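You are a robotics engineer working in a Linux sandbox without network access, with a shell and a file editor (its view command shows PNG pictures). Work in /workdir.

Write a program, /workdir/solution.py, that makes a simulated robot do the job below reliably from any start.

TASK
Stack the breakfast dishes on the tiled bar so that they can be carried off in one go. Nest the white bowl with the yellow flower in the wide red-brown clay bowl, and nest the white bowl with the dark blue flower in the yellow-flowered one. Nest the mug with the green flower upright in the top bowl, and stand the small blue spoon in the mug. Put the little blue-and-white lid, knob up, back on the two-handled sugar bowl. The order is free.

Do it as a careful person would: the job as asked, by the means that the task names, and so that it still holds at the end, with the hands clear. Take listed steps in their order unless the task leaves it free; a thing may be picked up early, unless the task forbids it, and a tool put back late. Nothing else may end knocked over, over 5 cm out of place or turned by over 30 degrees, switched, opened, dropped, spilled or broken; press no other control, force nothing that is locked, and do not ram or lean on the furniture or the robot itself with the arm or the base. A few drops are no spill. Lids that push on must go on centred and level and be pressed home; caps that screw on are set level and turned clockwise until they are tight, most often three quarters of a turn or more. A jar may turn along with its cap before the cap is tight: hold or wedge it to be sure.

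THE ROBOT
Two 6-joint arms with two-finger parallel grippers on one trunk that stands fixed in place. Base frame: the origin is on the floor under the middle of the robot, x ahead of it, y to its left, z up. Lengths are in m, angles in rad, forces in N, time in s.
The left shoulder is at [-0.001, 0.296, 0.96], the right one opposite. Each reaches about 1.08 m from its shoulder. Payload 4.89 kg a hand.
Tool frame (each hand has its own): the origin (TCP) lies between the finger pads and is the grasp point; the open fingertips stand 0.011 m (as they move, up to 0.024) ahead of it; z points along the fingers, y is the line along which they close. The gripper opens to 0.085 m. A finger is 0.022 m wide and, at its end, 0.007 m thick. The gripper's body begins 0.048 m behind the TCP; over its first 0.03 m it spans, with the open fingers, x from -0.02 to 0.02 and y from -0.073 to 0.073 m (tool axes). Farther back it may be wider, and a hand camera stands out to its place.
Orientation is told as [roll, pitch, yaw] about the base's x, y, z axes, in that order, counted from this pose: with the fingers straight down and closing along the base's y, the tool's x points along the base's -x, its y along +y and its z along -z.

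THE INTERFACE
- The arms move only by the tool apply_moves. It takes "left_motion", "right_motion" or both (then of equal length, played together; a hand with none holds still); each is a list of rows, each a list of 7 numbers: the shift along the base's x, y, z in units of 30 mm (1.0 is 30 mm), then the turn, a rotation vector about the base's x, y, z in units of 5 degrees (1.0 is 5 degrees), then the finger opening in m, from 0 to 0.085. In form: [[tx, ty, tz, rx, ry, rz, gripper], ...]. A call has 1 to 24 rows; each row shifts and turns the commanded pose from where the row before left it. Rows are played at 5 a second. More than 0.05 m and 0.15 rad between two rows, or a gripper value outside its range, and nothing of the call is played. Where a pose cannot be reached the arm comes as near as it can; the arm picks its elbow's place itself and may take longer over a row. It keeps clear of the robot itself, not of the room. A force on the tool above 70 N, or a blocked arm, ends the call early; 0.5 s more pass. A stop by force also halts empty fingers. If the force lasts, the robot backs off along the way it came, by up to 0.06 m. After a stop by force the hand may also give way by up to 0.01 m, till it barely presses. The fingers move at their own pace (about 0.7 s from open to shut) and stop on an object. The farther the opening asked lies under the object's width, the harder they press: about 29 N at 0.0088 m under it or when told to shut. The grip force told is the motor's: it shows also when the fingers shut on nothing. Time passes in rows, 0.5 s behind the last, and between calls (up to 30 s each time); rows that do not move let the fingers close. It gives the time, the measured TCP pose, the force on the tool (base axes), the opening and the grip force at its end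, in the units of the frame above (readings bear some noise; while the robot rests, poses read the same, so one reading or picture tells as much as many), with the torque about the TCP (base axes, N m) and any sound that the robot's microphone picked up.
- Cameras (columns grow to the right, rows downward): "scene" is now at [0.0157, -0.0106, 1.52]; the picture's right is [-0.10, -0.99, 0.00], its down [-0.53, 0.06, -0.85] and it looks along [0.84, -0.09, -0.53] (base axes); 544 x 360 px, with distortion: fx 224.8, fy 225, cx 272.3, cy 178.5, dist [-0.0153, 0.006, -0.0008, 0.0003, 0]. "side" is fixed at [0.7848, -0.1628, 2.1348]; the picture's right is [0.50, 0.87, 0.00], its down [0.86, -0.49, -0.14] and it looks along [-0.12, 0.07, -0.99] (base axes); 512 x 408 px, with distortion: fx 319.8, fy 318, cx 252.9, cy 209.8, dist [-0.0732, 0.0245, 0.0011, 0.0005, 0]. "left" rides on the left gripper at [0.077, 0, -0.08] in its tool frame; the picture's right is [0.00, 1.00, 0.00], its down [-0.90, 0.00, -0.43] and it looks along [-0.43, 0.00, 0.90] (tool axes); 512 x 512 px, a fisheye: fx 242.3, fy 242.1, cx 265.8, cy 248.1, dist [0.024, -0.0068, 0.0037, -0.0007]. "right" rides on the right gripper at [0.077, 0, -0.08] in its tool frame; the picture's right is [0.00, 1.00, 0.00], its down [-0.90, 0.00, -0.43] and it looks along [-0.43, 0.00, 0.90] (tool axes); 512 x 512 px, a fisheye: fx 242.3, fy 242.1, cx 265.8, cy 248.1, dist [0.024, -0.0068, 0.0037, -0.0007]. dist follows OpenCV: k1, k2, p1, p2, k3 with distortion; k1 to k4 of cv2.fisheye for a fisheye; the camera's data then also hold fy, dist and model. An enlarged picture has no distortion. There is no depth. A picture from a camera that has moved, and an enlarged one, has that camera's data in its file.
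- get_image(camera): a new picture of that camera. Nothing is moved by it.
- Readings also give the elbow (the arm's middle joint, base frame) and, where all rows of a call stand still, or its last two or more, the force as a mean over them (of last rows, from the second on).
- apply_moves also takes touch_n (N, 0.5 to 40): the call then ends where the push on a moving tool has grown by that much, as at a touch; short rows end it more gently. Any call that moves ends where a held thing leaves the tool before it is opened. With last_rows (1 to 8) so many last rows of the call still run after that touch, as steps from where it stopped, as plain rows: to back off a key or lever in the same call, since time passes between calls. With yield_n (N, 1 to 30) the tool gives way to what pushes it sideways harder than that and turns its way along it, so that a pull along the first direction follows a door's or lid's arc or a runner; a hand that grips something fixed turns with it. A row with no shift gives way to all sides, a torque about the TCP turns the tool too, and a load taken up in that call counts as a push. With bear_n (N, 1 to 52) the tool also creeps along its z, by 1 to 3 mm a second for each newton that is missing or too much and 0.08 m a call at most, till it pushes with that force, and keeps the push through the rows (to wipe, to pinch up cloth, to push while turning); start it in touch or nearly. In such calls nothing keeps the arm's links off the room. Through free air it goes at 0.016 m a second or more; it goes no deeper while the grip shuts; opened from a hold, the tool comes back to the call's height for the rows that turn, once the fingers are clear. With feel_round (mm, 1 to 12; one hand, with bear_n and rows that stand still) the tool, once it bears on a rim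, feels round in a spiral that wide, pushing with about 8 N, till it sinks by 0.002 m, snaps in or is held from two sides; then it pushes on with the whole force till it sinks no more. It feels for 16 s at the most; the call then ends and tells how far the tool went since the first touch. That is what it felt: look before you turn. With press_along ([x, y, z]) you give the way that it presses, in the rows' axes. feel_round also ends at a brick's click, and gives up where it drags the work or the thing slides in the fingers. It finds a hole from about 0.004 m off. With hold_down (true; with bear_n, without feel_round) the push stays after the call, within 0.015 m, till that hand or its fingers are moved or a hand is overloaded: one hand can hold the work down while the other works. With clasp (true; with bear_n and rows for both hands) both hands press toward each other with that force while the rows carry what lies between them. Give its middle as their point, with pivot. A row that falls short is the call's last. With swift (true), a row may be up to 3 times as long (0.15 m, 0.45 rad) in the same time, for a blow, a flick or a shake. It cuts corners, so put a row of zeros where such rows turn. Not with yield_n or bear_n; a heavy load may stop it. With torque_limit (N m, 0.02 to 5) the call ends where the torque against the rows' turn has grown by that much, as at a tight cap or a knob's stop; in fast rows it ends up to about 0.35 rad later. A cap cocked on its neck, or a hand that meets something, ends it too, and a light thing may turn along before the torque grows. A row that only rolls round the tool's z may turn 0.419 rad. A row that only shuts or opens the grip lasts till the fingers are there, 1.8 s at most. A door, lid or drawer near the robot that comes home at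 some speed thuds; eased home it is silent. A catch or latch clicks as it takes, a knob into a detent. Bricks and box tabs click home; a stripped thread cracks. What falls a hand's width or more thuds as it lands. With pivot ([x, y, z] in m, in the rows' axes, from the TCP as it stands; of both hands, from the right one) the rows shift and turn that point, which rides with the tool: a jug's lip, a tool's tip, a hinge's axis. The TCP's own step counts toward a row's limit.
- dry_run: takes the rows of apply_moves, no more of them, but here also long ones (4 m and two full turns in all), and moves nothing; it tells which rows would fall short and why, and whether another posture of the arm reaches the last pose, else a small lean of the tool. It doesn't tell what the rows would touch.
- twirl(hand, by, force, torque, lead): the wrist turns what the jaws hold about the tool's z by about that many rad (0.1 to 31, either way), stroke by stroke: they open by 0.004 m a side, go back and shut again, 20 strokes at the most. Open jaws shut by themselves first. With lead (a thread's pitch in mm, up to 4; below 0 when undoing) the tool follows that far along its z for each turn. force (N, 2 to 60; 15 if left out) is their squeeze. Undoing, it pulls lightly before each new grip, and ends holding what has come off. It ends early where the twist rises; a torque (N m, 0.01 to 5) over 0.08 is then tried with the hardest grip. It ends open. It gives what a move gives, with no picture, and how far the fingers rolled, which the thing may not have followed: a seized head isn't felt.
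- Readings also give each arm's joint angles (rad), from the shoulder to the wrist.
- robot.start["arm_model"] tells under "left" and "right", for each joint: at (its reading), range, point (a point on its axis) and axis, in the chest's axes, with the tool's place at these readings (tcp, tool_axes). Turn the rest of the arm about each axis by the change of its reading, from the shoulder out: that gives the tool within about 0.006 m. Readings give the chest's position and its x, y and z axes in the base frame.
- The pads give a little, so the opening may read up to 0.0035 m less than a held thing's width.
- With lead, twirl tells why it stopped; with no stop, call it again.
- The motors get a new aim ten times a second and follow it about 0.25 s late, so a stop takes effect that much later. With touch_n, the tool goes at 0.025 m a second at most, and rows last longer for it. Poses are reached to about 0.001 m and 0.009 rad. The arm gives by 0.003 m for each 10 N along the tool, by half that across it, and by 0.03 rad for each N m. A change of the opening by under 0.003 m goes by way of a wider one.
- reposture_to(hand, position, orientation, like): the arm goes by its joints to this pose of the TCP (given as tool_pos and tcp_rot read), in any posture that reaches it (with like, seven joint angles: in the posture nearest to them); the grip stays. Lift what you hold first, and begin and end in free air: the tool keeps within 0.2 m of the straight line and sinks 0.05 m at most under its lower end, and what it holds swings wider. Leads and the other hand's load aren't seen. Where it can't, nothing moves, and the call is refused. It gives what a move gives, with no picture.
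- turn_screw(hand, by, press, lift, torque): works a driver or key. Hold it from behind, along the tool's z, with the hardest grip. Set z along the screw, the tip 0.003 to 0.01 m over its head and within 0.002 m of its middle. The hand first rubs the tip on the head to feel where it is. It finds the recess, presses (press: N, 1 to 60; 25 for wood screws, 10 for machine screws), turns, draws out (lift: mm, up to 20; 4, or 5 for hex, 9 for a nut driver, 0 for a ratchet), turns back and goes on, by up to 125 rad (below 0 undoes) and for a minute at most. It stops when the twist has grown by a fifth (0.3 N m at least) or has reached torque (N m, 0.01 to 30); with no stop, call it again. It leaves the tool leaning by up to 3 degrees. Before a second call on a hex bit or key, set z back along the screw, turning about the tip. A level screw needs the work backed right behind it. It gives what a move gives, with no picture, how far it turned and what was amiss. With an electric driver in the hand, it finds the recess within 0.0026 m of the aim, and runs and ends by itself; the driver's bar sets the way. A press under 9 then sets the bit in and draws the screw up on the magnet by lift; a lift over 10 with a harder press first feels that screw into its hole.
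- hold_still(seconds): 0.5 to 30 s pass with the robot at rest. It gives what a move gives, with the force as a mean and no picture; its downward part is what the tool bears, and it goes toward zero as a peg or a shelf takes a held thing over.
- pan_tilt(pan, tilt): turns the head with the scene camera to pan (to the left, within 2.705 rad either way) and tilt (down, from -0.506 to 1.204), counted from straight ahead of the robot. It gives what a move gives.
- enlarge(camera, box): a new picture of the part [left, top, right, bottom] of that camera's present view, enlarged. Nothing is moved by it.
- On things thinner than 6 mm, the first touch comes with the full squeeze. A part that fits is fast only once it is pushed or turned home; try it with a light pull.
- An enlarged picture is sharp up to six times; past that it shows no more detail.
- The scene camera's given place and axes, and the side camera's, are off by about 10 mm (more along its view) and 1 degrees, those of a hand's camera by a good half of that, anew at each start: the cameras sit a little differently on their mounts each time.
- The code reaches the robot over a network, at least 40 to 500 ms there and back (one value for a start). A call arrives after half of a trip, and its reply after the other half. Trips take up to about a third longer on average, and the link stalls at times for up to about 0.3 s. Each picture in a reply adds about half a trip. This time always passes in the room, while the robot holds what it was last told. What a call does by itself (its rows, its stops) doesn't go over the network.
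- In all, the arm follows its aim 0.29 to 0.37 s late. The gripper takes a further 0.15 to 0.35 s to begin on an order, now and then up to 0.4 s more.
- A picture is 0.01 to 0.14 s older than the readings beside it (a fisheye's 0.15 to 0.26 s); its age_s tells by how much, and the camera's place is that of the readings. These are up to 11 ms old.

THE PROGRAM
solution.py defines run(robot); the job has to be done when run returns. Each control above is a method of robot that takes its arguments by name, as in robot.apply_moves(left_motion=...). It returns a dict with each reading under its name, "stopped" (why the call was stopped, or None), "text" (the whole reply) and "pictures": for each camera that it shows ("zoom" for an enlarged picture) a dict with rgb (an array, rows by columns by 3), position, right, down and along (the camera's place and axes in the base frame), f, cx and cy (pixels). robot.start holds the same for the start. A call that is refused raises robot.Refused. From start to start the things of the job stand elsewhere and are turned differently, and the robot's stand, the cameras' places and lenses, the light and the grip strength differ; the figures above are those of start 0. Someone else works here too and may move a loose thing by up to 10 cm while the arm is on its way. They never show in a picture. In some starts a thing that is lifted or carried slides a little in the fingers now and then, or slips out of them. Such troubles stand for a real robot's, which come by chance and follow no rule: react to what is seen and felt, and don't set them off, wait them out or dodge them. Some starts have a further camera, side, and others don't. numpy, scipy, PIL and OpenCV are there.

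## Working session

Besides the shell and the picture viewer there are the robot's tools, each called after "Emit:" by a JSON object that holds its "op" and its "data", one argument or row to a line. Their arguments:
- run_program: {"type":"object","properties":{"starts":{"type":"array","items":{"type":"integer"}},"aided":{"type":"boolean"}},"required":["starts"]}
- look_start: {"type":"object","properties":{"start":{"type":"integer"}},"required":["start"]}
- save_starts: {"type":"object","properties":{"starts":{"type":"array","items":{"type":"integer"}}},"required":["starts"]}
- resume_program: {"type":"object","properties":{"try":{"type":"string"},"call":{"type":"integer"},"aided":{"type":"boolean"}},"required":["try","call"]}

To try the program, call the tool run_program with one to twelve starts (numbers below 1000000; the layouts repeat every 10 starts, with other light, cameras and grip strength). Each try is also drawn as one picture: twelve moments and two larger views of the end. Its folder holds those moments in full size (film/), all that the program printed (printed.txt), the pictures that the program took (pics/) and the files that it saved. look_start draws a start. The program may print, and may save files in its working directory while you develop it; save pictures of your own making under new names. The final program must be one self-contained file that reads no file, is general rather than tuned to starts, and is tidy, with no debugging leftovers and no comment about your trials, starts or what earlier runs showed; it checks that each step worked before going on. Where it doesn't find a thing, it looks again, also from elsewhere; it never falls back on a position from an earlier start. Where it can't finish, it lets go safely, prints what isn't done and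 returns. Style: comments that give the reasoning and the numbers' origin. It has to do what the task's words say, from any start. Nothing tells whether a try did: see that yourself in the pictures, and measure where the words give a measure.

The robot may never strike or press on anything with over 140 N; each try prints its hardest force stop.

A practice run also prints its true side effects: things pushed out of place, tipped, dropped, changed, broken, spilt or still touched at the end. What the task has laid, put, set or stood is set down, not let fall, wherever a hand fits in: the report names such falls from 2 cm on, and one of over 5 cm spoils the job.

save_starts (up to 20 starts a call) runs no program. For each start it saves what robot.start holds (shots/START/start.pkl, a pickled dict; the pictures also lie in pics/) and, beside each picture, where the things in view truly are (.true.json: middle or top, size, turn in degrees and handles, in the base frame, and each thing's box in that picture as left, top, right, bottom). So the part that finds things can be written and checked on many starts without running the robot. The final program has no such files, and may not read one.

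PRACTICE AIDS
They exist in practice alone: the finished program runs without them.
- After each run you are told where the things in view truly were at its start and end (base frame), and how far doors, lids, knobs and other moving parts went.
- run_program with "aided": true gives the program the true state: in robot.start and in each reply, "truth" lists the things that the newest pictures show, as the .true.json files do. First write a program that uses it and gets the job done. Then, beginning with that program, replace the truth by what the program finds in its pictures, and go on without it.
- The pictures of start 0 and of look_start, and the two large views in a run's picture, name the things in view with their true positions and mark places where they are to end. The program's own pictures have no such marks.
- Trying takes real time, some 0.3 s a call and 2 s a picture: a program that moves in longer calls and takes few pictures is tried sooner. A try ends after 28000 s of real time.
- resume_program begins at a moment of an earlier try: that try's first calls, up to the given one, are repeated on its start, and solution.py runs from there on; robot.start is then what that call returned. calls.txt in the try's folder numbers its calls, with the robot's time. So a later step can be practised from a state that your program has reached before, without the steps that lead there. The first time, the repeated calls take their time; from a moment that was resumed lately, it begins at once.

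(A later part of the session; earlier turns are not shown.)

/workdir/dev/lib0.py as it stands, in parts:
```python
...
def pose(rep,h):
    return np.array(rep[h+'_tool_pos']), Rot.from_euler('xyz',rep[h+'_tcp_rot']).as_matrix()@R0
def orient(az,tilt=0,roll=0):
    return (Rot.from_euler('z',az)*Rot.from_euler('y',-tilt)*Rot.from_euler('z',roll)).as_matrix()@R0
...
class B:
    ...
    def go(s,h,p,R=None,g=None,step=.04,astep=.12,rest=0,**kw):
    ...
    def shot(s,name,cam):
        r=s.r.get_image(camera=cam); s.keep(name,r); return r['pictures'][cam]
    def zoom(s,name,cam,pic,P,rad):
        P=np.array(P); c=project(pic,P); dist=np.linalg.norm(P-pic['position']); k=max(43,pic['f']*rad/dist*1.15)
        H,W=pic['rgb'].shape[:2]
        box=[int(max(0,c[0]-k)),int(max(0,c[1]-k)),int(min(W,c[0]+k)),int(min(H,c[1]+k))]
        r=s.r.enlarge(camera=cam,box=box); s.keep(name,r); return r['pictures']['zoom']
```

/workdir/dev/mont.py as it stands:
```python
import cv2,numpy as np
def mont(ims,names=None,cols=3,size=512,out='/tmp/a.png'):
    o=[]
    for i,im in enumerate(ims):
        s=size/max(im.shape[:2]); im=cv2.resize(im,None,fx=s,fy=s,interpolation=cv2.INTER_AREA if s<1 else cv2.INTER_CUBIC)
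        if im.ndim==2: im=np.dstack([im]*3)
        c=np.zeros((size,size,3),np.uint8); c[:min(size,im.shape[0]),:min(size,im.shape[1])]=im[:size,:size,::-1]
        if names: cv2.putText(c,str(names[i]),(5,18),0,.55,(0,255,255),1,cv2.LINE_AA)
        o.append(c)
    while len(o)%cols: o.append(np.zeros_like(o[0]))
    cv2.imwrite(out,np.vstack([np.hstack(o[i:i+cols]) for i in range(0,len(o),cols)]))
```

```bash
cd /workdir; cat dev/lib0.py > solution.py; cat >> solution.py <<'E'
def run(robot):
    b=B(robot)
    Y=np.array([.583,-.306,.94]);C=np.array([.598,-.053,.94]);M=np.array([.487,.209,.94]);S=np.array([.664,.338,.94]);L=np.array([.94,-.026,.94]);U=np.array([.922,.153,.94]);BL=np.array([.972,-.276,.94])
    up=np.array([0,0,1.]); sc=robot.start['pictures']['scene']
    def see(name,P,rad=.13,cam=None):
        b.zoom(name,'scene',sc,P,rad)
        print(name,[(t['name'],t['centre'],t['yaw'],t['tilt']) for t in b.log[-1][1]['truth'] if 'centre' in t and np.linalg.norm(np.array(t['centre'])-P)<.15])
        if cam: b.shot(name+'h',cam)
    def rel(h,rows):
        b.rep=robot.apply_moves(**{h+'_motion':rows}); print('rel',b.rep[h+'_tool_pos'],b.rep[h+'_tcp_rot'])
    for k in range(3):
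        rel('right',[[1,0,0,0,0,0,.085]]*2); rel('right',[[-1,0,0,0,0,0,.085]]*2)
    for k in range(4): rel('right',[[1/30,0,0,0,0,0,.085]])
    def rim(c,az,d,roll):
        R=orient(az,np.radians(44),roll); u=np.array([np.cos(az),np.sin(az),0])
        return c-.0795*u+.056*up+(d-.024)*R[:,2],R
    for nm,src,az,az2,lift,d in (('Y',Y,.5,.8,.016,.022),('B',BL,.1,.8,.034,.016)):
        p,R=rim(src,az,d,np.pi/2)
        b.go('right',p-.06*R[:,2]+.08*up,R,g=.04); b.go('right',p-.05*R[:,2],R); b.go('right',p,R,step=.015,rest=2); see(nm+'open',src,cam='right')
        b.go('right',p,R,g=0,rest=4); see(nm+'shut',src)
        b.go('right',p+.1*up,R,step=.02,rest=5); see(nm+'lift',src+.1*up,cam='right')
        p2,R2=rim(C,az2,d,np.pi/2)
        b.go('right',p2+.1*up,R2,step=.03,rest=5); see(nm+'over',C+.08*up,cam='right')
        b.go('right',p2+(lift+.015)*up,R2,step=.02,rest=3)
        b.go('right',p2+(lift-.015)*up,R2,step=.003,touch_n=3); see(nm+'touch',C+.04*up,cam='right')
        p3=pose(b.rep,'right')[0]; print('dz',p3-p2)
        b.go('right',p3,R2,g=.012,rest=4); see(nm+'rel',C+.04*up)
        b.go('right',p3-.04*R2[:,2],R2,step=.01); b.go('right',p3-.04*R2[:,2]+.1*up,R2); see(nm+'done',C+.04*up,cam='right')
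    b.go('right',[.45,-.4,1.25],orient(0),g=.085)
    # lid
    R=orient(-.45,np.radians(35)); off=-.004*R[:,0]-.018*R[:,2]
    b.go('left',[.75,.08,1.2],R,g=.06); b.go('left',L+.12*up+off,R); b.go('left',L+.061*up+off,R,step=.015,rest=2); see('Lopen',L+.04*up,.08,'left')
    b.go('left',L+.061*up+off,R,g=0,rest=4); see('Lshut',L+.04*up,.08,'left')
    b.go('left',L+.18*up+off,R,step=.02,rest=5); see('Llift',L+.16*up,.08,'left')
    R=orient(-.3,np.radians(35)); off=-.004*R[:,0]-.018*R[:,2]
    b.go('left',U+.175*up+off,R,step=.02,rest=5); see('Lover',U+.1*up,.1,'left')
    b.go('left',U+.135*up+off,R,step=.003,touch_n=3); see('Ltouch',U+.1*up,.1,'left')
    p3=pose(b.rep,'left')[0]; print('dz',p3-U-off)
    b.go('left',p3,R,g=.06,rest=4); b.go('left',p3-.06*R[:,2],R,step=.015); see('Ldone',U+.1*up,.1,'left')
    b.go('left',[.6,.2,1.22],orient(0))
    # mug
    R=orient(0); off=np.array([0,.038,.094-.025+.024])
    b.go('left',M+off+.06*up,R,g=.035); b.go('left',M+off,R,step=.015,rest=2); see('Mopen',M+.06*up,.1,'left')
    b.go('left',M+off,R,g=0,rest=4); see('Mshut',M+.06*up,.1)
    b.go('left',M+off+.12*up,R,step=.02,rest=5); see('Mlift',M+.16*up,.1,'left')
    b.go('left',C+off+.12*up,R,step=.03,rest=5); see('Mover',C+.1*up,.13,'left')
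    b.go('left',C+off+.07*up,R,step=.02,rest=2); b.go('left',C+off+.03*up,R,step=.003,touch_n=3); see('Mtouch',C+.08*up,.13,'left')
    p3=pose(b.rep,'left')[0]; print('dz',p3-C-off)
    b.go('left',p3,R,g=.03,rest=4); b.go('left',p3+.1*up,R,step=.015); see('Mdone',C+.08*up,.13,'left')
    # spoon
    az=np.radians(-129); u=np.array([np.cos(az),np.sin(az),0]); R=orient(az); g=S-.052*u
    b.go('left',g+.25*up,orient(-1),g=.03); b.go('left',g+.1*up,R); b.go('left',g+.04*up,R,rest=2); see('Sopen',S,.1,'left')
    b.go('left',g+.01*up,R,step=.003,touch_n=3); p3=pose(b.rep,'left')[0]; print('dz',p3-g)
    b.go('left',p3+.002*up,R,rest=2); b.go('left',p3+.002*up,R,g=0,rest=4); see('Sshut',S,.1,'left')
    b.go('left',g+.25*up,R,step=.02,rest=5); see('Slift',S+.22*up,.1,'left')
E
```

```text
(no output)
```

Emit:
{"op": "run_program", "data": {
  "starts": [0],
  "aided": true
}}

```text
start 0: the program ran to its end; ended at 132 s after 112 calls; force stops 0; side effects: none; picture: runs/004_start0/film.png
truly, at the start (base frame, m): talavera bowl middle [0.583, -0.306, 0.969], turned 35.0 degrees; talavera bowl middle [0.972, -0.276, 0.969], turned -37.0 degrees; talavera mug middle [0.47, 0.207, 0.986], turned -172.0 degrees; enamel spoon middle [0.664, 0.338, 0.942], turned -129.0 degrees; talavera mug top [0.487, 0.209, 0.944], turned -172.0 degrees; sugar bowl lid middle [0.94, -0.026, 0.974], turned -15.0 degrees; sugar bowl middle [0.922, 0.153, 0.985], turned -34.0 degrees; clay bowl middle [0.598, -0.053, 0.965], turned 18.0 degrees
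truly, at the end (base frame, m): talavera bowl middle [0.659, -0.302, 0.969], turned 36.0 degrees; talavera bowl middle [0.599, -0.05, 0.983], turned 3.0 degrees; talavera mug middle [0.582, -0.053, 1.016], turned -171.0 degrees; enamel spoon middle [0.663, 0.338, 0.942], turned -129.0 degrees; talavera mug top [0.599, -0.05, 0.974], turned -171.0 degrees; sugar bowl lid middle [0.922, 0.152, 1.058], turned -6.0 degrees; sugar bowl middle [0.922, 0.153, 0.985], turned -34.0 degrees; ceramic elephant middle [0.92, 0.503, 1.041], turned -66.0 degrees; vase middle [0.922, 0.673, 1.036], turned -90.0 degrees
y bowl', [0.591, -0.06, 0.965], 18.0, 0)]
dz [ 0.0005 -0.0006  0.0361]
go left [ 0.5985 -0.0156  1.0691] err [ 0.     -0.0001  0.0002] [0.    0.    0.004] t 115.0 F [0.4, 0.4, 0.4] [-0.19, -0.25, -0.14] [0.01, 0.02, -0.02] w 0.0305 0.1 q [0.49 0.46 0.   1.19 1.65 1.57 0.49]
go left [ 0.5985 -0.0156  1.1691] err [-0.001   0.0002  0.0003] [0.    0.    0.004] t 117.1 F [-0.2, 0.6, 0.4] None [0.03, 0.01, 0.01] w 0.0305 0.2 q [0.49 0.48 0.   0.91 1.38 1.57 0.49]
Mdone [('talavera bowl', [0.599, -0.05, 0.983], 3.0, 0), ('talavera mug', [0.582, -0.053, 1.016], -171.0, 1), ('clay bowl', [0.591, -0.06, 0.965], 18.0, 0)]
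go left [0.6967 0.3784 1.19  ] err [-0.0002 -0.0014  0.0004] [ 0.0033 -0.0014 -0.002 ] t 120.4 F [0.4, 0.7, 0.3] None [0.01, 0.0, 0.01] w 0.0305 0.1 q [-0.15  0.33  0.    1.06  1.39  1.57 -1.15]
go left [0.6967 0.3784 1.04  ] err [ 0.0011 -0.0001 -0.0006] [ 0.0047 -0.0038  0.0005] t 123.3 F [0.6, -0.7, -1.5] None [-0.02, 0.02, -0.02] w 0.0305 0.1 q [-0.15  0.34  0.    1.44  1.77  1.57 -2.4 ]
go left [0.6967 0.3784 0.98  ] err [-0.0003  0.0004 -0.0008] [-0.0042  0.006  -0.0005] t 124.9 F [0.1, -0.1, 0.0] [0.38, -0.42, -0.52] [-0.01, 0.0, -0.01] w 0.0305 0.0 q [-0.15  0.37  0.    1.54  1.92  1.57 -2.4 ]
Sopen [('enamel spoon', [0.664, 0.338, 0.942], -129.0, 0)]
STOP stopped in row 8 (left hand): the force on the tool changed by as much as was asked; the commanded pose now lies on the row's line, as far along as the tool got
go left [0.6967 0.3784 0.95  ] err [-0.0001  0.0011  0.0135] [-0.0042  0.006  -0.0005] t 127.3 F [-0.1, 1.2, 1.0] None [0.05, -0.03, 0.0] w 0.0305 0.7 q [-0.15  0.4   0.    1.59  1.99  1.57 -2.4 ]
dz [-0.00012466  0.00108841  0.0235    ]
go left [0.6966 0.3795 0.9655] err [-0.0009  0.     -0.0003] [ 0.0039 -0.0031 -0.0005] t 128.7 F [-0.5, 0.7, -0.6] [-0.23, 0.14, 0.42] [0.02, 0.02, -0.01] w 0.0305 0.1 q [-0.15  0.39  0.    1.57  1.95  1.57 -2.4 ]
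go left [0.6966 0.3795 0.9655] err [0.0001 0.0001 0.0014] [ 0.0023 -0.0019 -0.0005] t 130.4 F [0.6, -0.3, 2.6] [-0.75, -0.08, 2.58] [0.01, 0.0, -0.03] w 0.0001 18.9 q [-0.15  0.39  0.    1.57  1.95  1.57 -2.4 ]
Sshut [('enamel spoon', [0.663, 0.338, 0.942], -129.0, 0)]
STOP stopped in row 3 (left hand): the held thing left the tool; the commanded pose is now the measured one
go left [0.6967 0.3784 1.19  ] err [ 2.000e-04  1.200e-03 -2.128e-01] [ 0.0042 -0.006   0.0005] t 131.8 F [0.4, 0.5, 0.3] None [-0.05, 0.01, -0.02] w 0.0001 21.7 q [-0.15  0.33  0.    1.06  1.39  1.57 -2.4 ]
Slift []
```

```bash
cd /workdir/runs/004_start0; sed -e 's/ q \[.*//' -e 's/talavera //g' printed.txt | cut -c1-230 | head -100; cat > /workdir/dev/show.py <<'E'
import sys; sys.path.insert(0,'/workdir/dev')
from mont import *; import pickle
L=pickle.load(open(sys.argv[1]+'/log.pkl','rb'))
Z=[(n,r['pictures']['zoom']['rgb']) for n,r,_ in L if 'zoom' in r['pictures']]
mont([z[1] for z in Z],[z[0] for z in Z],cols=7,size=270)
Z=[(n,list(r['pictures'].values())[0]['rgb']) for n,r,_ in L if 'zoom' not in r['pictures']]
mont([z[1] for z in Z],[z[0] for z in Z],cols=6,size=320,out='/tmp/b.png')
E
python3 /workdir/dev/show.py .
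```

```text
rel [0.3936, -0.1967, 1.3074] [0.002, 0.0, 0.0]
rel [0.3336, -0.1977, 1.3084] [0.0, -0.002, 0.0]
rel [0.3936, -0.1946, 1.3079] [0.002, 0.0, 0.0]
rel [0.3338, -0.1968, 1.3079] [0.0, -0.002, 0.0]
rel [0.3951, -0.1953, 1.3088] [0.002, 0.0, 0.0]
rel [0.3345, -0.1968, 1.3075] [0.0, -0.002, 0.0]
rel [0.3345, -0.1967, 1.3076] [0.002, 0.0, 0.0]
rel [0.3362, -0.1968, 1.3077] [0.002, 0.0, 0.0]
rel [0.3373, -0.1969, 1.3076] [0.002, 0.0, 0.0]
rel [0.3381, -0.1971, 1.3076] [0.002, 0.0, 0.0]
go right [ 0.4754 -0.3648  1.1206] err [ 0.0002 -0.0006  0.0009] [-0.0007  0.0054 -0.0012] t 14.9 F [0.2, -0.3, 0.4] None [-0.01, 0.03, 0.01] w 0.0397 0.0
go right [ 0.4815 -0.3614  1.0334] err [-0.0002  0.0008 -0.0014] [-0.0017 -0.0031 -0.0012] t 16.3 F [-0.7, 0.4, -1.2] None [0.01, -0.01, -0.01] w 0.0397 0.0
go right [ 0.512  -0.3448  0.9974] err [ 0.0001 -0.0003  0.0005] [-0.0017 -0.0031  0.0008] t 18.2 F [-0.1, -0.5, 0.2] [-0.02, 0.32, 0.04] [0.02, -0.01, -0.02] w 0.0397 0.1
Yopen [('bowl', [0.659, -0.302, 0.969], 36.0, 0)]
go right [ 0.512  -0.3448  0.9974] err [-0.     -0.0004  0.0006] [-0.0017 -0.0031  0.0008] t 20.2 F [0.0, -0.4, 1.0] [0.02, -0.04, 0.19] [-0.01, 0.02, -0.01] w 0.0002 23.3
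Yshut [('bowl', [0.659, -0.302, 0.969], 36.0, 0)]
go right [ 0.512  -0.3448  1.0974] err [ 0.0004  0.0003 -0.0008] [-0.0007  0.0054  0.0008] t 23.0 F [0.0, 0.2, 0.1] [-0.07, 0.26, 0.04] [-0.03, 0.02, 0.01] w 0.0002 23.1
Ylift [('bowl', [0.659, -0.302, 0.969], 36.0, 0)]
go right [ 0.5416 -0.111   1.0974] err [0.0006 0.0031 0.0005] [0.0084 0.0044 0.0008] t 26.6 F [0.4, -0.1, 0.6] [0.21, 0.31, -0.06] [0.01, 0.01, 0.02] w 0.0002 23.5
Yover [('clay bowl', [0.598, -0.053, 0.965], 18.0, 0)]
go right [ 0.5416 -0.111   1.0284] err [-0.0006 -0.002  -0.0016] [ 0.     -0.0056  0.0008] t 29.0 F [0.5, 0.1, 1.4] [0.04, -0.42, -0.25] [-0.03, -0.02, 0.02] w 0.0002 23.1
STOP stopped in row 10 (right hand): the force on the tool changed by as much as was asked; the commanded pose now lies on the row's line, as far along as the tool got
go right [ 0.5416 -0.111   0.9984] err [ 0.0006 -0.0012  0.0034] [-0.0086  0.0056  0.0008] t 31.9 F [0.9, 0.6, 0.7] None [0.04, -0.01, -0.01] w 0.0002 23.7
Ytouch [('clay bowl', [0.598, -0.053, 0.965], 18.0, 0)]
dz [ 0.00055613 -0.00117356  0.00436132]
go right [ 0.5422 -0.1122  1.0018] err [-0.0009  0.0006  0.0008] [-0.0007 -0.0035  0.0028] t 33.9 F [0.8, 1.5, 2.1] [1.41, 0.41, 1.78] [0.01, -0.06, 0.02] w 0.0114 0.1
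Yrel [('clay bowl', [0.595, -0.055, 0.97], 18.0, 6)]
go right [ 0.5228 -0.1321  1.0306] err [-0.0004 -0.0001  0.0001] [ 0.0042 -0.0013 -0.0042] t 35.6 F [0.1, -0.9, 0.5] None [-0.02, -0.01, 0.01] w 0.0121 0.1
go right [ 0.5228 -0.1321  1.1306] err [ 0.0017  0.0007 -0.0006] [ 0.0057 -0.0027 -0.0042] t 36.9 F [-0.1, -0.1, 0.3] None [-0.01, -0.03, -0.01] w 0.0121 0.0
Ydone [('clay bowl', [0.591, -0.06, 0.965], 18.0, 0)]
go right [ 0.8459 -0.2887  1.1249] err [-0.0014 -0.0011  0.0001] [-0.0021  0.0008 -0.0002] t 39.7 F [0.0, -0.5, 0.4] None [-0.01, 0.02, 0.01] w 0.0398 0.0
go right [ 0.8528 -0.288   1.0377] err [-0.0007 -0.0002  0.0003] [-0.0005  0.005   0.0008] t 41.1 F [0.2, 0.8, 0.0] None [0.01, -0.03, 0.03] w 0.0398 0.1
go right [ 0.8874 -0.2845  1.0018] err [ 0.      0.0003 -0.0009] [-0.0002  0.002   0.0008] t 43.0 F [0.1, 0.1, 0.0] [0.26, 0.21, 0.09] [0.04, -0.02, -0.01] w 0.0398 0.1
Bopen [('bowl', [0.972, -0.276, 0.969], -37.0, 0)]
go right [ 0.8874 -0.2845  1.0018] err [-0.0001  0.0003  0.0006] [-0.0044  0.0036  0.0018] t 45.0 F [1.1, -0.2, 1.8] [0.24, -0.16, 1.01] [0.09, -0.06, -0.01] w 0.0055 27.8
Bshut [('bowl', [0.971, -0.274, 0.97], -35.0, 2)]
go right [ 0.8874 -0.2845  1.1018] err [ 0.0001 -0.0014 -0.0009] [ 0.0009 -0.0089  0.0008] t 47.9 F [0.7, 0.2, -2.3] [0.08, 0.03, -2.8] [-0.03, 0.25, 0.02] w 0.0059 28.0
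Blift [('bowl', [0.971, -0.276, 1.066], -34.0, 2)]
go right [ 0.5387 -0.114   1.1018] err [0.0011 0.0009 0.0016] [0.0041 0.0086 0.0048] t 52.5 F [0.3, 0.5, -2.4] [-0.55, 0.06, -2.89] [-0.15, 0.19, -0.02] w 0.0059 27.7
Bover [('bowl', [0.597, -0.052, 1.069], 5.0, 3), ('clay bowl', [0.591, -0.06, 0.965], 18.0, 0)]
go right [ 0.5387 -0.114   1.0508] err [-0.0005 -0.0003 -0.0005] [-0.0029 -0.     -0.0052] t 54.7 F [-1.0, 0.3, -2.7] [-0.04, -0.14, -2.93] [-0.17, 0.17, 0.02] w 0.0059 27.7
go right [ 0.5387 -0.114   1.0208] err [ 0.0012 -0.0007 -0.0005] [-0.0029 -0.     -0.0052] t 57.4 F [-0.3, -0.6, -2.6] None [-0.16, 0.12, 0.02] w 0.0059 28.3
Btouch [('bowl', [0.597, -0.053, 0.986], 6.0, 2), ('clay bowl', [0.591, -0.06, 0.965], 18.0, 0)]
dz [ 0.00115997 -0.00068365  0.01854528]
go right [ 0.5399 -0.1147  1.0203] err [0.     0.0001 0.    ] [ 0.0063 -0.0006  0.0038] t 59.5 F [-0.8, 0.9, -0.1] [-0.23, -0.17, 0.01] [0.01, -0.03, -0.05] w 0.0122 0.0
Brel [('bowl', [0.597, -0.054, 0.983], 4.0, 0), ('clay bowl', [0.591, -0.06, 0.965], 18.0, 0)]
go right [ 0.5205 -0.1346  1.0491] err [0.0006 0.0001 0.    ] [-0.0057 -0.      0.0038] t 61.3 F [0.2, -0.5, -0.4] None [0.03, -0.01, 0.0] w 0.0122 0.1
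go right [ 0.5205 -0.1346  1.1491] err [-0.0013 -0.0009 -0.0006] [ 0.0021  0.0008 -0.0052] t 62.7 F [1.1, -0.2, 0.1] None [-0.03, -0.02, 0.02] w 0.0122 0.0
Bdone [('bowl', [0.597, -0.054, 0.983], 5.0, 0), ('clay bowl', [0.591, -0.06, 0.965], 18.0, 0)]
go right [ 0.45 -0.4   1.25] err [ 0.0004  0.0022 -0.0003] [-0.003  0.002  0.004] t 67.9 F [-0.4, 0.0, -0.4] None [-0.01, -0.02, 0.02] w 0.085 0.0
go left [0.75 0.08 1.2 ] err [-0.001   0.0004  0.001 ] [-0.0006 -0.0051  0.0011] t 70.6 F [-0.3, 0.1, -0.1] None [0.0, 0.01, -0.02] w 0.0603 0.1
go left [ 0.9337 -0.0229  1.077 ] err [ 0.0008 -0.0026 -0.0011] [-0.0023 -0.001   0.0009] t 72.8 F [0.5, -1.1, -1.2] None [0.03, -0.01, 0.03] w 0.0603 0.0
go left [ 0.9337 -0.0229  1.018 ] err [ 0.0002  0.0007 -0.0007] [-0.0005  0.0026  0.0009] t 74.7 F [-0.4, 0.2, -0.3] [0.19, 0.19, 0.02] [-0.02, -0.04, -0.01] w 0.0603 0.0
Lopen [('sugar bowl lid', [0.94, -0.026, 0.974], -15.0, 0)]
go left [ 0.9337 -0.0229  1.018 ] err [0.0002 0.0006 0.0002] [0.0009 0.0019 0.002 ] t 77.4 F [-0.3, 0.9, 0.1] [0.06, -0.08, 0.33] [-0.01, 0.02, 0.0] w 0.0356 28.9
Lshut [('sugar bowl lid', [0.94, -0.025, 0.974], -15.0, 0)]
go left [ 0.9337 -0.0229  1.137 ] err [ 0.0004 -0.0013  0.0005] [0.0009 0.0019 0.002 ] t 80.7 F [0.0, -0.1, -0.5] [0.0, 0.08, -1.08] [0.0, 0.01, 0.0] w 0.0356 28.6
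Llift [('sugar bowl lid', [0.941, -0.027, 1.093], -15.0, 0)]
go left [0.9153 0.1551 1.132 ] err [-0.001   0.0024 -0.0012] [ 0.0045  0.0008 -0.0021] t 84.7 F [-0.1, 0.1, -0.8] [0.04, 0.2, -1.44] [0.02, 0.01, -0.01] w 0.0356 28.1
Lover [('sugar bowl lid', [0.921, 0.155, 1.087], -6.0, 0), ('sugar bowl', [0.922, 0.153, 0.985], -34.0, 0)]
STOP stopped in row 13 (left hand): the force on the tool changed by as much as was asked; the commanded pose now lies on the row's line, as far along as the tool got
go left [0.9153 0.1551 1.092 ] err [-0.0004 -0.0003  0.0102] [-0.0006  0.0035 -0.0011] t 88.1 F [0.0, -0.9, 0.3] None [-0.11, -0.07, -0.03] w 0.0356 29.0
Ltouch [('sugar bowl lid', [0.922, 0.153, 1.058], -6.0, 0), ('sugar bowl', [0.922, 0.153, 0.985], -34.0, 0)]
dz [-0.00036701 -0.00028276  0.14516096]
go left [0.9149 0.1548 1.1022] err [ 0.0013 -0.0002  0.0003] [-0.0036 -0.0061 -0.0031] t 90.1 F [-0.5, -0.2, -0.1] [0.08, 0.08, -0.16] [0.03, 0.0, -0.02] w 0.0605 0.1
go left [0.882  0.165  1.1513] err [-0.0001 -0.0007 -0.0001] [ 0.007   0.0032 -0.003 ] t 91.9 F [0.0, 0.2, 0.2] None [-0.03, 0.02, -0.02] w 0.0605 0.1
Ldone [('sugar bowl lid', [0.922, 0.152, 1.058], -6.0, 0), ('sugar bowl', [0.922, 0.153, 0.985], -34.0, 0)]
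go left [0.6  0.2  1.22] err [0.0003 0.0006 0.0014] [0.002 0.002 0.002] t 94.5 F [-1.4, -1.2, 0.1] None [0.04, 0.0, 0.01] w 0.0605 0.0
go left [0.487 0.247 1.093] err [-0.0015  0.0007 -0.0023] [ 0.002 -0.002  0.002] t 96.3 F [0.1, 0.0, 0.7] None [-0.04, -0.03, 0.06] w 0.036 0.1
go left [0.487 0.247 1.033] err [ 0.0014 -0.0009  0.    ] [ 0.002 -0.002  0.002] t 98.2 F [0.0, 0.1, 0.3] [0.18, 0.2, -0.31] [0.01, 0.01, -0.03] w 0.036 0.1
Mopen [('mug', [0.47, 0.207, 0.986], -172.0, 0)]
go left [0.487 0.247 1.033] err [0.     0.0002 0.0008] [ 0.004  0.002 -0.001] t 100.2 F [2.1, -1.8, 2.3] [0.88, -1.49, 1.78] [-0.41, -0.05, 0.14] w 0.0067 28.8
Mshut [('mug', [0.47, 0.209, 0.986], -171.0, 0)]
go left [0.487 0.247 1.153] err [ 0.0011  0.001  -0.0005] [-0.01   0.     0.002] t 103.3 F [0.5, -0.4, -3.0] [-0.24, -0.08, -2.59] [0.09, -0.02, -0.01] w 0.0067 28.4
Mlift [('mug', [0.471, 0.211, 1.103], -171.0, 3)]
go left [ 0.598 -0.015  1.153] err [-0.002  -0.0001  0.0004] [-0.    -0.003  0.002] t 107.4 F [0.0, 0.4, -3.3] [0.14, -0.21, -2.6] [0.09, -0.02, 0.0] w 0.0067 28.7
Mover [('bowl', [0.597, -0.054, 0.983], 5.0, 0), ('mug', [0.579, -0.052, 1.105], -171.0, 2), ('clay bowl', [0.591, -0.06, 0.965], 18.0, 0)]
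go left [ 0.598 -0.015  1.103] err [ 0.0007 -0.0006  0.0005] [ 0.     0.    -0.004] t 109.5 F [0.2, 0.2, -3.0] [0.1, -0.26, -3.15] [0.12, -0.01, -0.02] w 0.0067 29.2
STOP stopped in row 14 (left hand): the force on the tool changed by as much as was asked; the commanded pose now lies on the row's line, as far along as the tool got
go left [ 0.598 -0.015  1.063] err [ 0.0005 -0.0006  0.0061] [-0.002 -0.    -0.005] t 112.9 F [0.0, -1.1, -2.4] None [0.07, -0.03, 0.01] w 0.0067 28.5
Mtouch [('bowl', [0.599, -0.05, 0.983], 4.0, 0), ('mug', [0.582, -0.053, 1.021], -171.0, 2), ('clay bowl', [0.591, -0.06, 0.965], 18.0, 0)]
dz [ 0.0005 -0.0006  0.0361]
go left [ 0.5985 -0.0156  1.0691] err [ 0.     -0.0001  0.0002] [0.    0.    0.004] t 115.0 F [0.4, 0.4, 0.4] [-0.19, -0.25, -0.14] [0.01, 0.02, -0.02] w 0.0305 0.1
go left [ 0.5985 -0.0156  1.1691] err [-0.001   0.0002  0.0003] [0.    0.    0.004] t 117.1 F [-0.2, 0.6, 0.4] None [0.03, 0.01, 0.01] w 0.0305 0.2
Mdone [('bowl', [0.599, -0.05, 0.983], 3.0, 0), ('mug', [0.582, -0.053, 1.016], -171.0, 1), ('clay bowl', [0.591, -0.06, 0.965], 18.0, 0)]
go left [0.6967 0.3784 1.19  ] err [-0.0002 -0.0014  0.0004] [ 0.0033 -0.0014 -0.002 ] t 120.4 F [0.4, 0.7, 0.3] None [0.01, 0.0, 0.01] w 0.0305 0.1
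go left [0.6967 0.3784 1.04  ] err [ 0.0011 -0.0001 -0.0006] [ 0.0047 -0.0038  0.0005] t 123.3 F [0.6, -0.7, -1.5] None [-0.02, 0.02, -0.02] w 0.0305 0.1
go left [0.6967 0.3784 0.98  ] err [-0.0003  0.0004 -0.0008] [-0.0042  0.006  -0.0005] t 124.9 F [0.1, -0.1, 0.0] [0.38, -0.42, -0.52] [-0.01, 0.0, -0.01] w 0.0305 0.0
Sopen [('enamel spoon', [0.664, 0.338, 0.942], -129.0, 0)]
STOP stopped in row 8 (left hand): the force on the tool changed by as much as was asked; the commanded pose now lies on the row's line, as far along as the tool got
go left [0.6967 0.3784 0.95  ] err [-0.0001  0.0011  0.0135] [-0.0042  0.006  -0.0005] t 127.3 F [-0.1, 1.2, 1.0] None [0.05, -0.03, 0.0] w 0.0305 0.7
dz [-0.00012466  0.00108841  0.0235    ]
go left [0.6966 0.3795 0.9655] err [-0.0009  0.     -0.0003] [ 0.0039 -0.0031 -0.0005] t 128.7 F [-0.5, 0.7, -0.6] [-0.23, 0.14, 0.42] [0.02, 0.02, -0.01] w 0.0305 0.1
go left [0.6966 0.3795 0.9655] err [0.0001 0.0001 0.0014] [ 0.0023 -0.0019 -0.0005] t 130.4 F [0.6, -0.3, 2.6] [-0.75, -0.08, 2.58] [0.01, 0.0, -0.03] w 0.0001 18.9
Sshut [('enamel spoon', [0.663, 0.338, 0.942], -129.0, 0)]
STOP stopped in row 3 (left hand): the held thing left the tool; the commanded pose is now the measured one
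go left [0.6967 0.3784 1.19  ] err [ 2.000e-04  1.200e-03 -2.128e-01] [ 0.0042 -0.006   0.0005] t 131.8 F [0.4, 0.5, 0.3] None [-0.05, 0.01, -0.02] w 0.0001 21.7
Slift []
```

View /tmp/a.png

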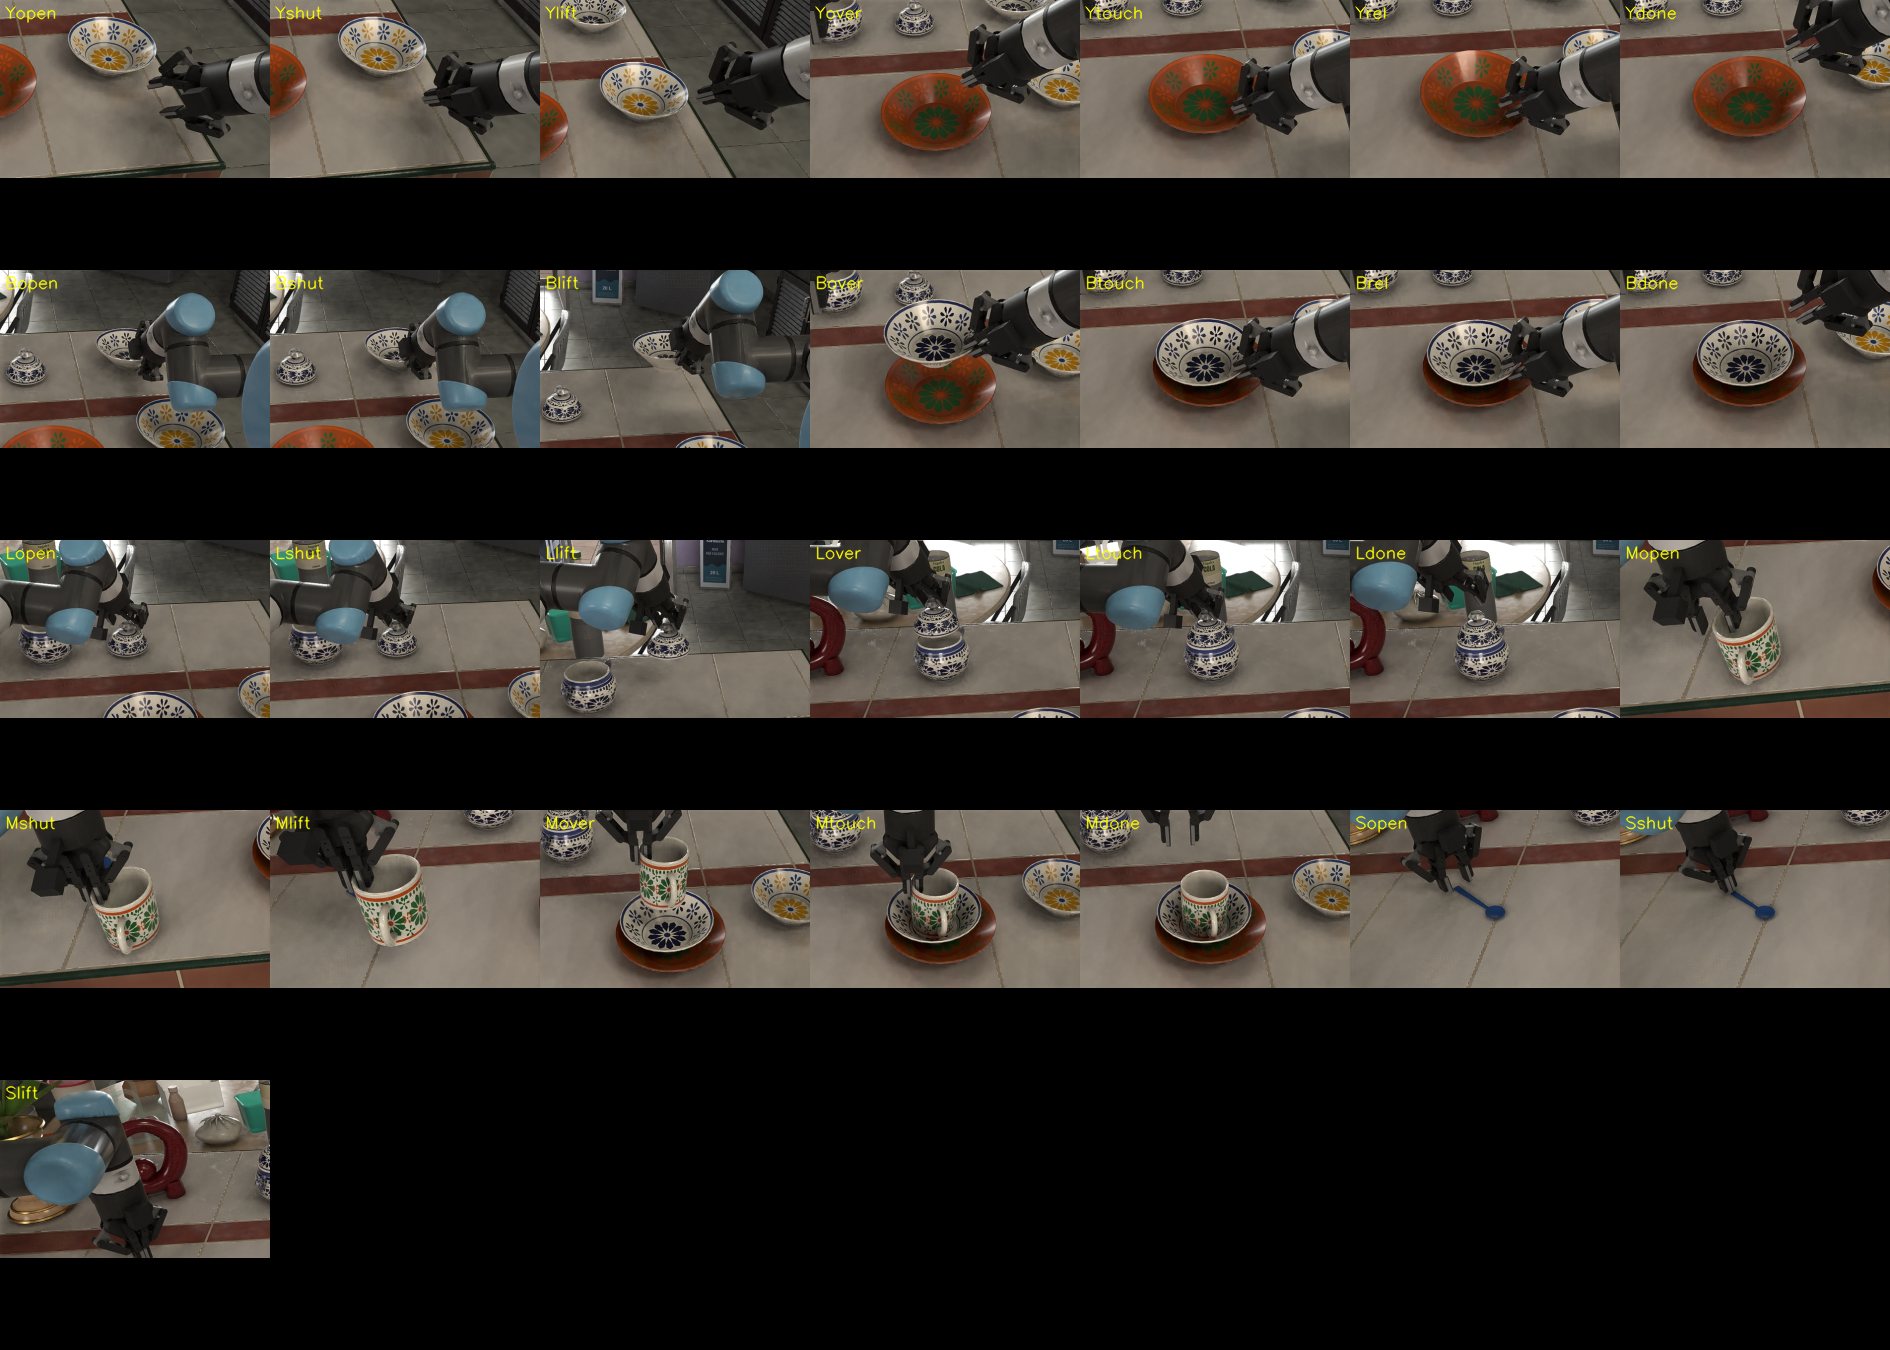

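View /tmp/b.png

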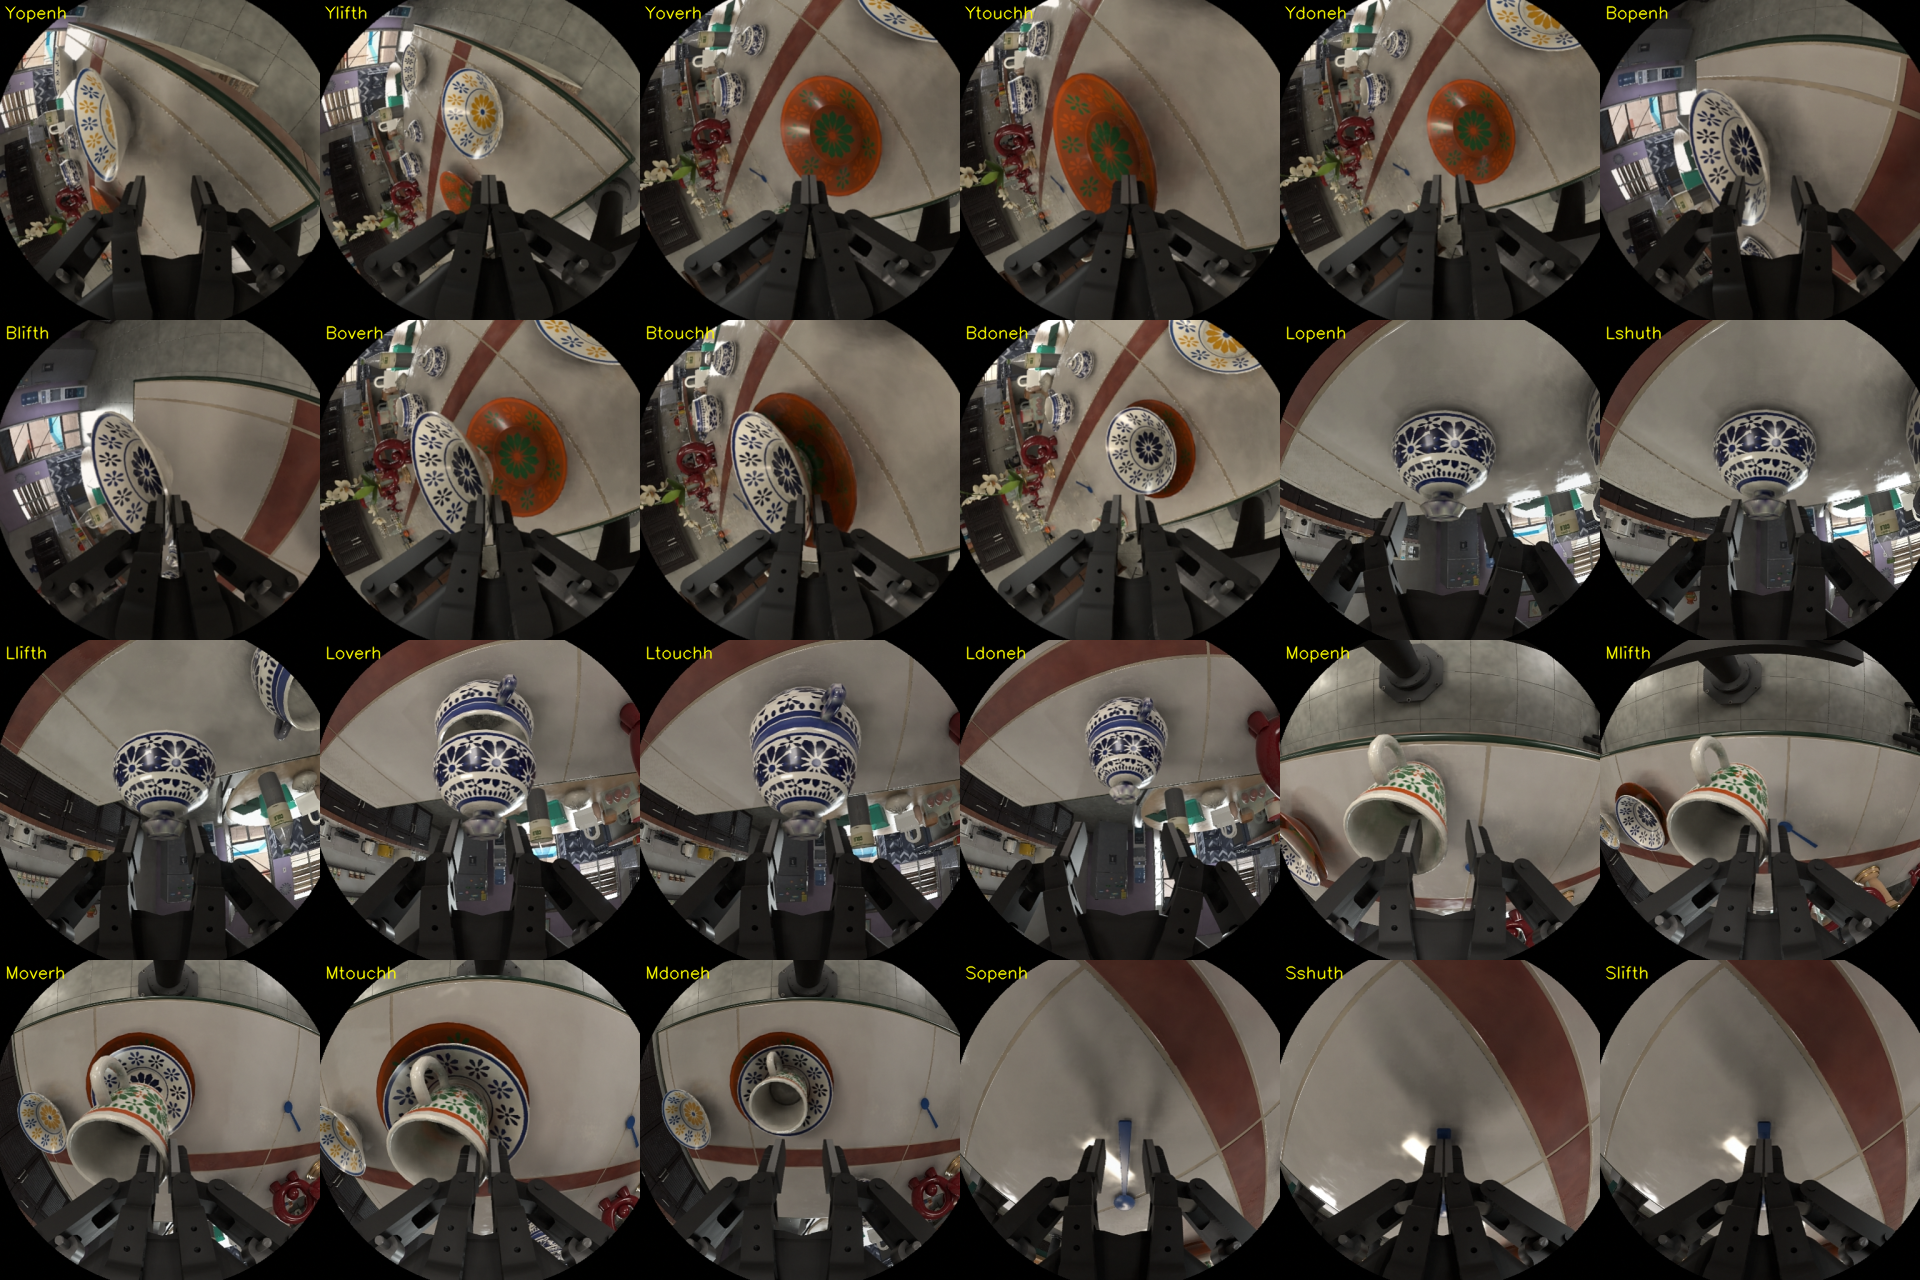

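```bash
cd /workdir; cat dev/lib0.py > solution.py; cat >> solution.py <<'E'
def run(robot):
    b=B(robot)
    M=np.array([.487,.209,.94]);S=np.array([.664,.338,.94])
    up=np.array([0,0,1.]); sc=robot.start['pictures']['scene']
    def see(name,P,rad=.13,cam=None):
        b.zoom(name,'scene',sc,P,rad)
        T=[t for t in b.log[-1][1]['truth'] if 'centre' in t and 'spoon' in t['name']]
        print(name,T)
        if cam: b.shot(name+'h',cam)
        return T
    b.go('right',[.4,-.45,1.25],orient(0))
    az=np.radians(-129); u=np.array([np.cos(az),np.sin(az),0]); g=S-.052*u
    b.go('left',g+.25*up,orient(.5),g=.022)
    for k,(beta,dz) in enumerate([(0,0.0),(0,-.001),(0,.0006),(15,0)]):
        R=orient(az+np.pi,-np.radians(beta)); 
        low=g-.0235*R[:,2]+(.011*R[:,0] if beta else 0)
        b.go('left',low+.02*up,R,g=.022,rest=2); see(f'{k}open',S,.1,'left')
        b.go('left',low-.01*up,R,step=.002,touch_n=2); p3=pose(b.rep,'left')[0]; print('dz',p3-low)
        b.go('left',p3+dz*up,R,rest=3); b.go('left',p3+dz*up,R,g=0,rest=4); see(f'{k}shut',g,.05,'left')
        b.go('left',low+.03*up,R,step=.005,rest=3); see(f'{k}lift',S,.1,'left')
        if k==3:
            break
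        b.go('left',p3+.001*up,R,step=.005,rest=2); b.go('left',p3+.001*up,R,g=.022,rest=3)
    b.go('left',g+.25*up,R,step=.02)
    lam=np.radians(25); R2=orient(-.6,np.pi/2-lam-np.radians(beta)); f=np.array([np.cos(-.6),np.sin(-.6),0])
    d=R2@R.T@u; tip=R2@R.T@(S+.0705*u+.002*up-p3); print(d,tip)
    p=M-.02*f+.005*up-tip
    b.go('left',p+.12*up,R2,step=.02,astep=.08,rest=3); see('over',M+.12*up,.15,'left')
    b.go('left',p+.02*up,R2,step=.02,rest=3); see('in',M+.08*up,.12,'left')
    b.go('left',p-.01*up,R2,step=.002,touch_n=1.5); see('touch',M+.08*up,.12,'left'); p3=pose(b.rep,'left')[0]; print('dz',p3-p)
    b.go('left',p3,R2,g=.03,rest=3); see('rel',M+.08*up,.12,'left')
    b.go('left',p3-.04*R2[:,2]+.03*up,R2,step=.015); see('done',M+.08*up,.12,'left')
    b.zoom('grip','scene',sc,pose(b.rep,'left')[0]-.08*R2[:,2],.13)
    b.zoom('grip2','side',robot.start['pictures']['side'],pose(b.rep,'left')[0]-.08*R2[:,2],.13)
E
```

```text
(no output)
```

Emit:
{"op": "run_program", "data": {
  "starts": [0],
  "aided": true
}}

```text
start 0: the program ran to its end; ended at 82 s after 71 calls; force stops 0; side effects: none; picture: runs/005_start0/film.png
truly, at the start (base frame, m): talavera bowl middle [0.583, -0.306, 0.969], turned 35.0 degrees; talavera bowl middle [0.972, -0.276, 0.969], turned -37.0 degrees; talavera mug middle [0.47, 0.207, 0.986], turned -172.0 degrees; enamel spoon middle [0.664, 0.338, 0.942], turned -129.0 degrees; talavera mug top [0.487, 0.209, 0.944], turned -172.0 degrees; sugar bowl lid middle [0.94, -0.026, 0.974], turned -15.0 degrees; sugar bowl middle [0.922, 0.153, 0.985], turned -34.0 degrees; clay bowl middle [0.598, -0.053, 0.965], turned 18.0 degrees
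truly, at the end (base frame, m): talavera bowl middle [0.583, -0.306, 0.969], turned 35.0 degrees; talavera bowl middle [0.972, -0.276, 0.969], turned -37.0 degrees; talavera mug middle [0.47, 0.207, 0.986], turned -172.0 degrees; enamel spoon middle [0.495, 0.204, 1.0], turned 146.0 degrees; talavera mug top [0.487, 0.209, 0.944], turned -172.0 degrees; sugar bowl lid middle [0.94, -0.026, 0.974], turned -15.0 degrees; sugar bowl middle [0.922, 0.153, 0.985], turned -34.0 degrees; clay bowl middle [0.598, -0.053, 0.965], turned 18.0 degrees
] [-0.03, -0.03, 0.04] w 0.0101 29.4 q [-0.21  0.44  0.    1.37  1.61  1.41  0.67]
3lift [{'name': 'enamel spoon', 'centre': [0.662, 0.336, 0.97], 'size': [0.141, 0.028, 0.004], 'yaw': -129.0, 'tilt': 0, 'foot_top_z': [0.968, 0.972]}]
go left [0.6967 0.3784 1.19  ] err [-0.0009 -0.0002  0.0008] [0.0032 0.0036 0.0008] t 64.7 F [-0.7, -0.1, -1.2] None [0.0, -0.01, -0.01] w 0.0101 28.6 q [-0.21  0.45  0.    0.85  1.1   1.41  0.66]
[-0.3488019   0.23862822 -0.90630779] [-0.02318982  0.01674362 -0.11834451]
go left [0.4937 0.2035 1.1833] err [ 0.0013 -0.      0.0011] [-0.0005 -0.0065 -0.0022] t 71.4 F [-0.4, 0.3, -1.2] [-0.35, 0.13, -0.31] [0.03, 0.0, 0.05] w 0.0101 28.9 q [-0.08 -0.46  0.    2.21  2.5   1.07 -0.48]
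over [{'name': 'enamel spoon', 'centre': [0.495, 0.203, 1.129], 'size': [0.141, 0.028, 0.004], 'yaw': 146.0, 'tilt': 65, 'foot_top_z': [1.064, 1.193]}]
go left [0.4937 0.2035 1.0833] err [-0.0016  0.0001 -0.0005] [-0.0003  0.0018 -0.0025] t 74.2 F [-0.3, 0.5, 0.4] [-0.16, 0.11, -0.27] [0.0, 0.0, 0.0] w 0.0101 28.7 q [-0.08 -0.35  0.    2.42  2.82  1.07 -0.48]
in [{'name': 'enamel spoon', 'centre': [0.493, 0.204, 1.027], 'size': [0.141, 0.028, 0.004], 'yaw': 145.0, 'tilt': 65, 'foot_top_z': [0.963, 1.092]}]
STOP stopped in row 13 (left hand): the force on the tool changed by as much as was asked; the commanded pose now lies on the row's line, as far along as the tool got
go left [0.4937 0.2035 1.0533] err [ 0.0007 -0.0001  0.009 ] [-0.0003  0.0018 -0.0025] t 77.8 F [0.1, 0.5, -0.8] None [-0.01, -0.01, -0.02] w 0.0101 28.5 q [-0.08 -0.29  0.    2.48  2.93  1.07 -0.48]
touch [{'name': 'enamel spoon', 'centre': [0.495, 0.203, 1.007], 'size': [0.141, 0.028, 0.004], 'yaw': 145.0, 'tilt': 65, 'foot_top_z': [0.942, 1.071]}]
dz [ 0.0007169  -0.00014923 -0.00104451]
go left [0.4944 0.2034 1.0623] err [0.     0.0001 0.0001] [-0.0003  0.0018  0.0055] t 79.6 F [0.0, -0.3, 0.1] [0.02, 0.01, 0.01] [-0.02, 0.01, -0.03] w 0.0301 0.0 q [-0.08 -0.31  0.    2.46  2.9   1.07 -0.48]
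rel [{'name': 'enamel spoon', 'centre': [0.495, 0.204, 1.0], 'size': [0.141, 0.028, 0.004], 'yaw': 146.0, 'tilt': 55, 'foot_top_z': [0.941, 1.06]}]
go left [0.4691 0.2207 1.118 ] err [-0.0004 -0.0014  0.0001] [-0.0005 -0.0041 -0.0027] t 81.6 F [-0.9, 0.6, -0.1] None [-0.01, -0.03, -0.02] w 0.0301 0.1 q [-0.16 -0.52  0.    2.4   2.6   1.02 -0.55]
done [{'name': 'enamel spoon', 'centre': [0.495, 0.204, 1.0], 'size': [0.141, 0.028, 0.004], 'yaw': 146.0, 'tilt': 55, 'foot_top_z': [0.941, 1.06]}]
```

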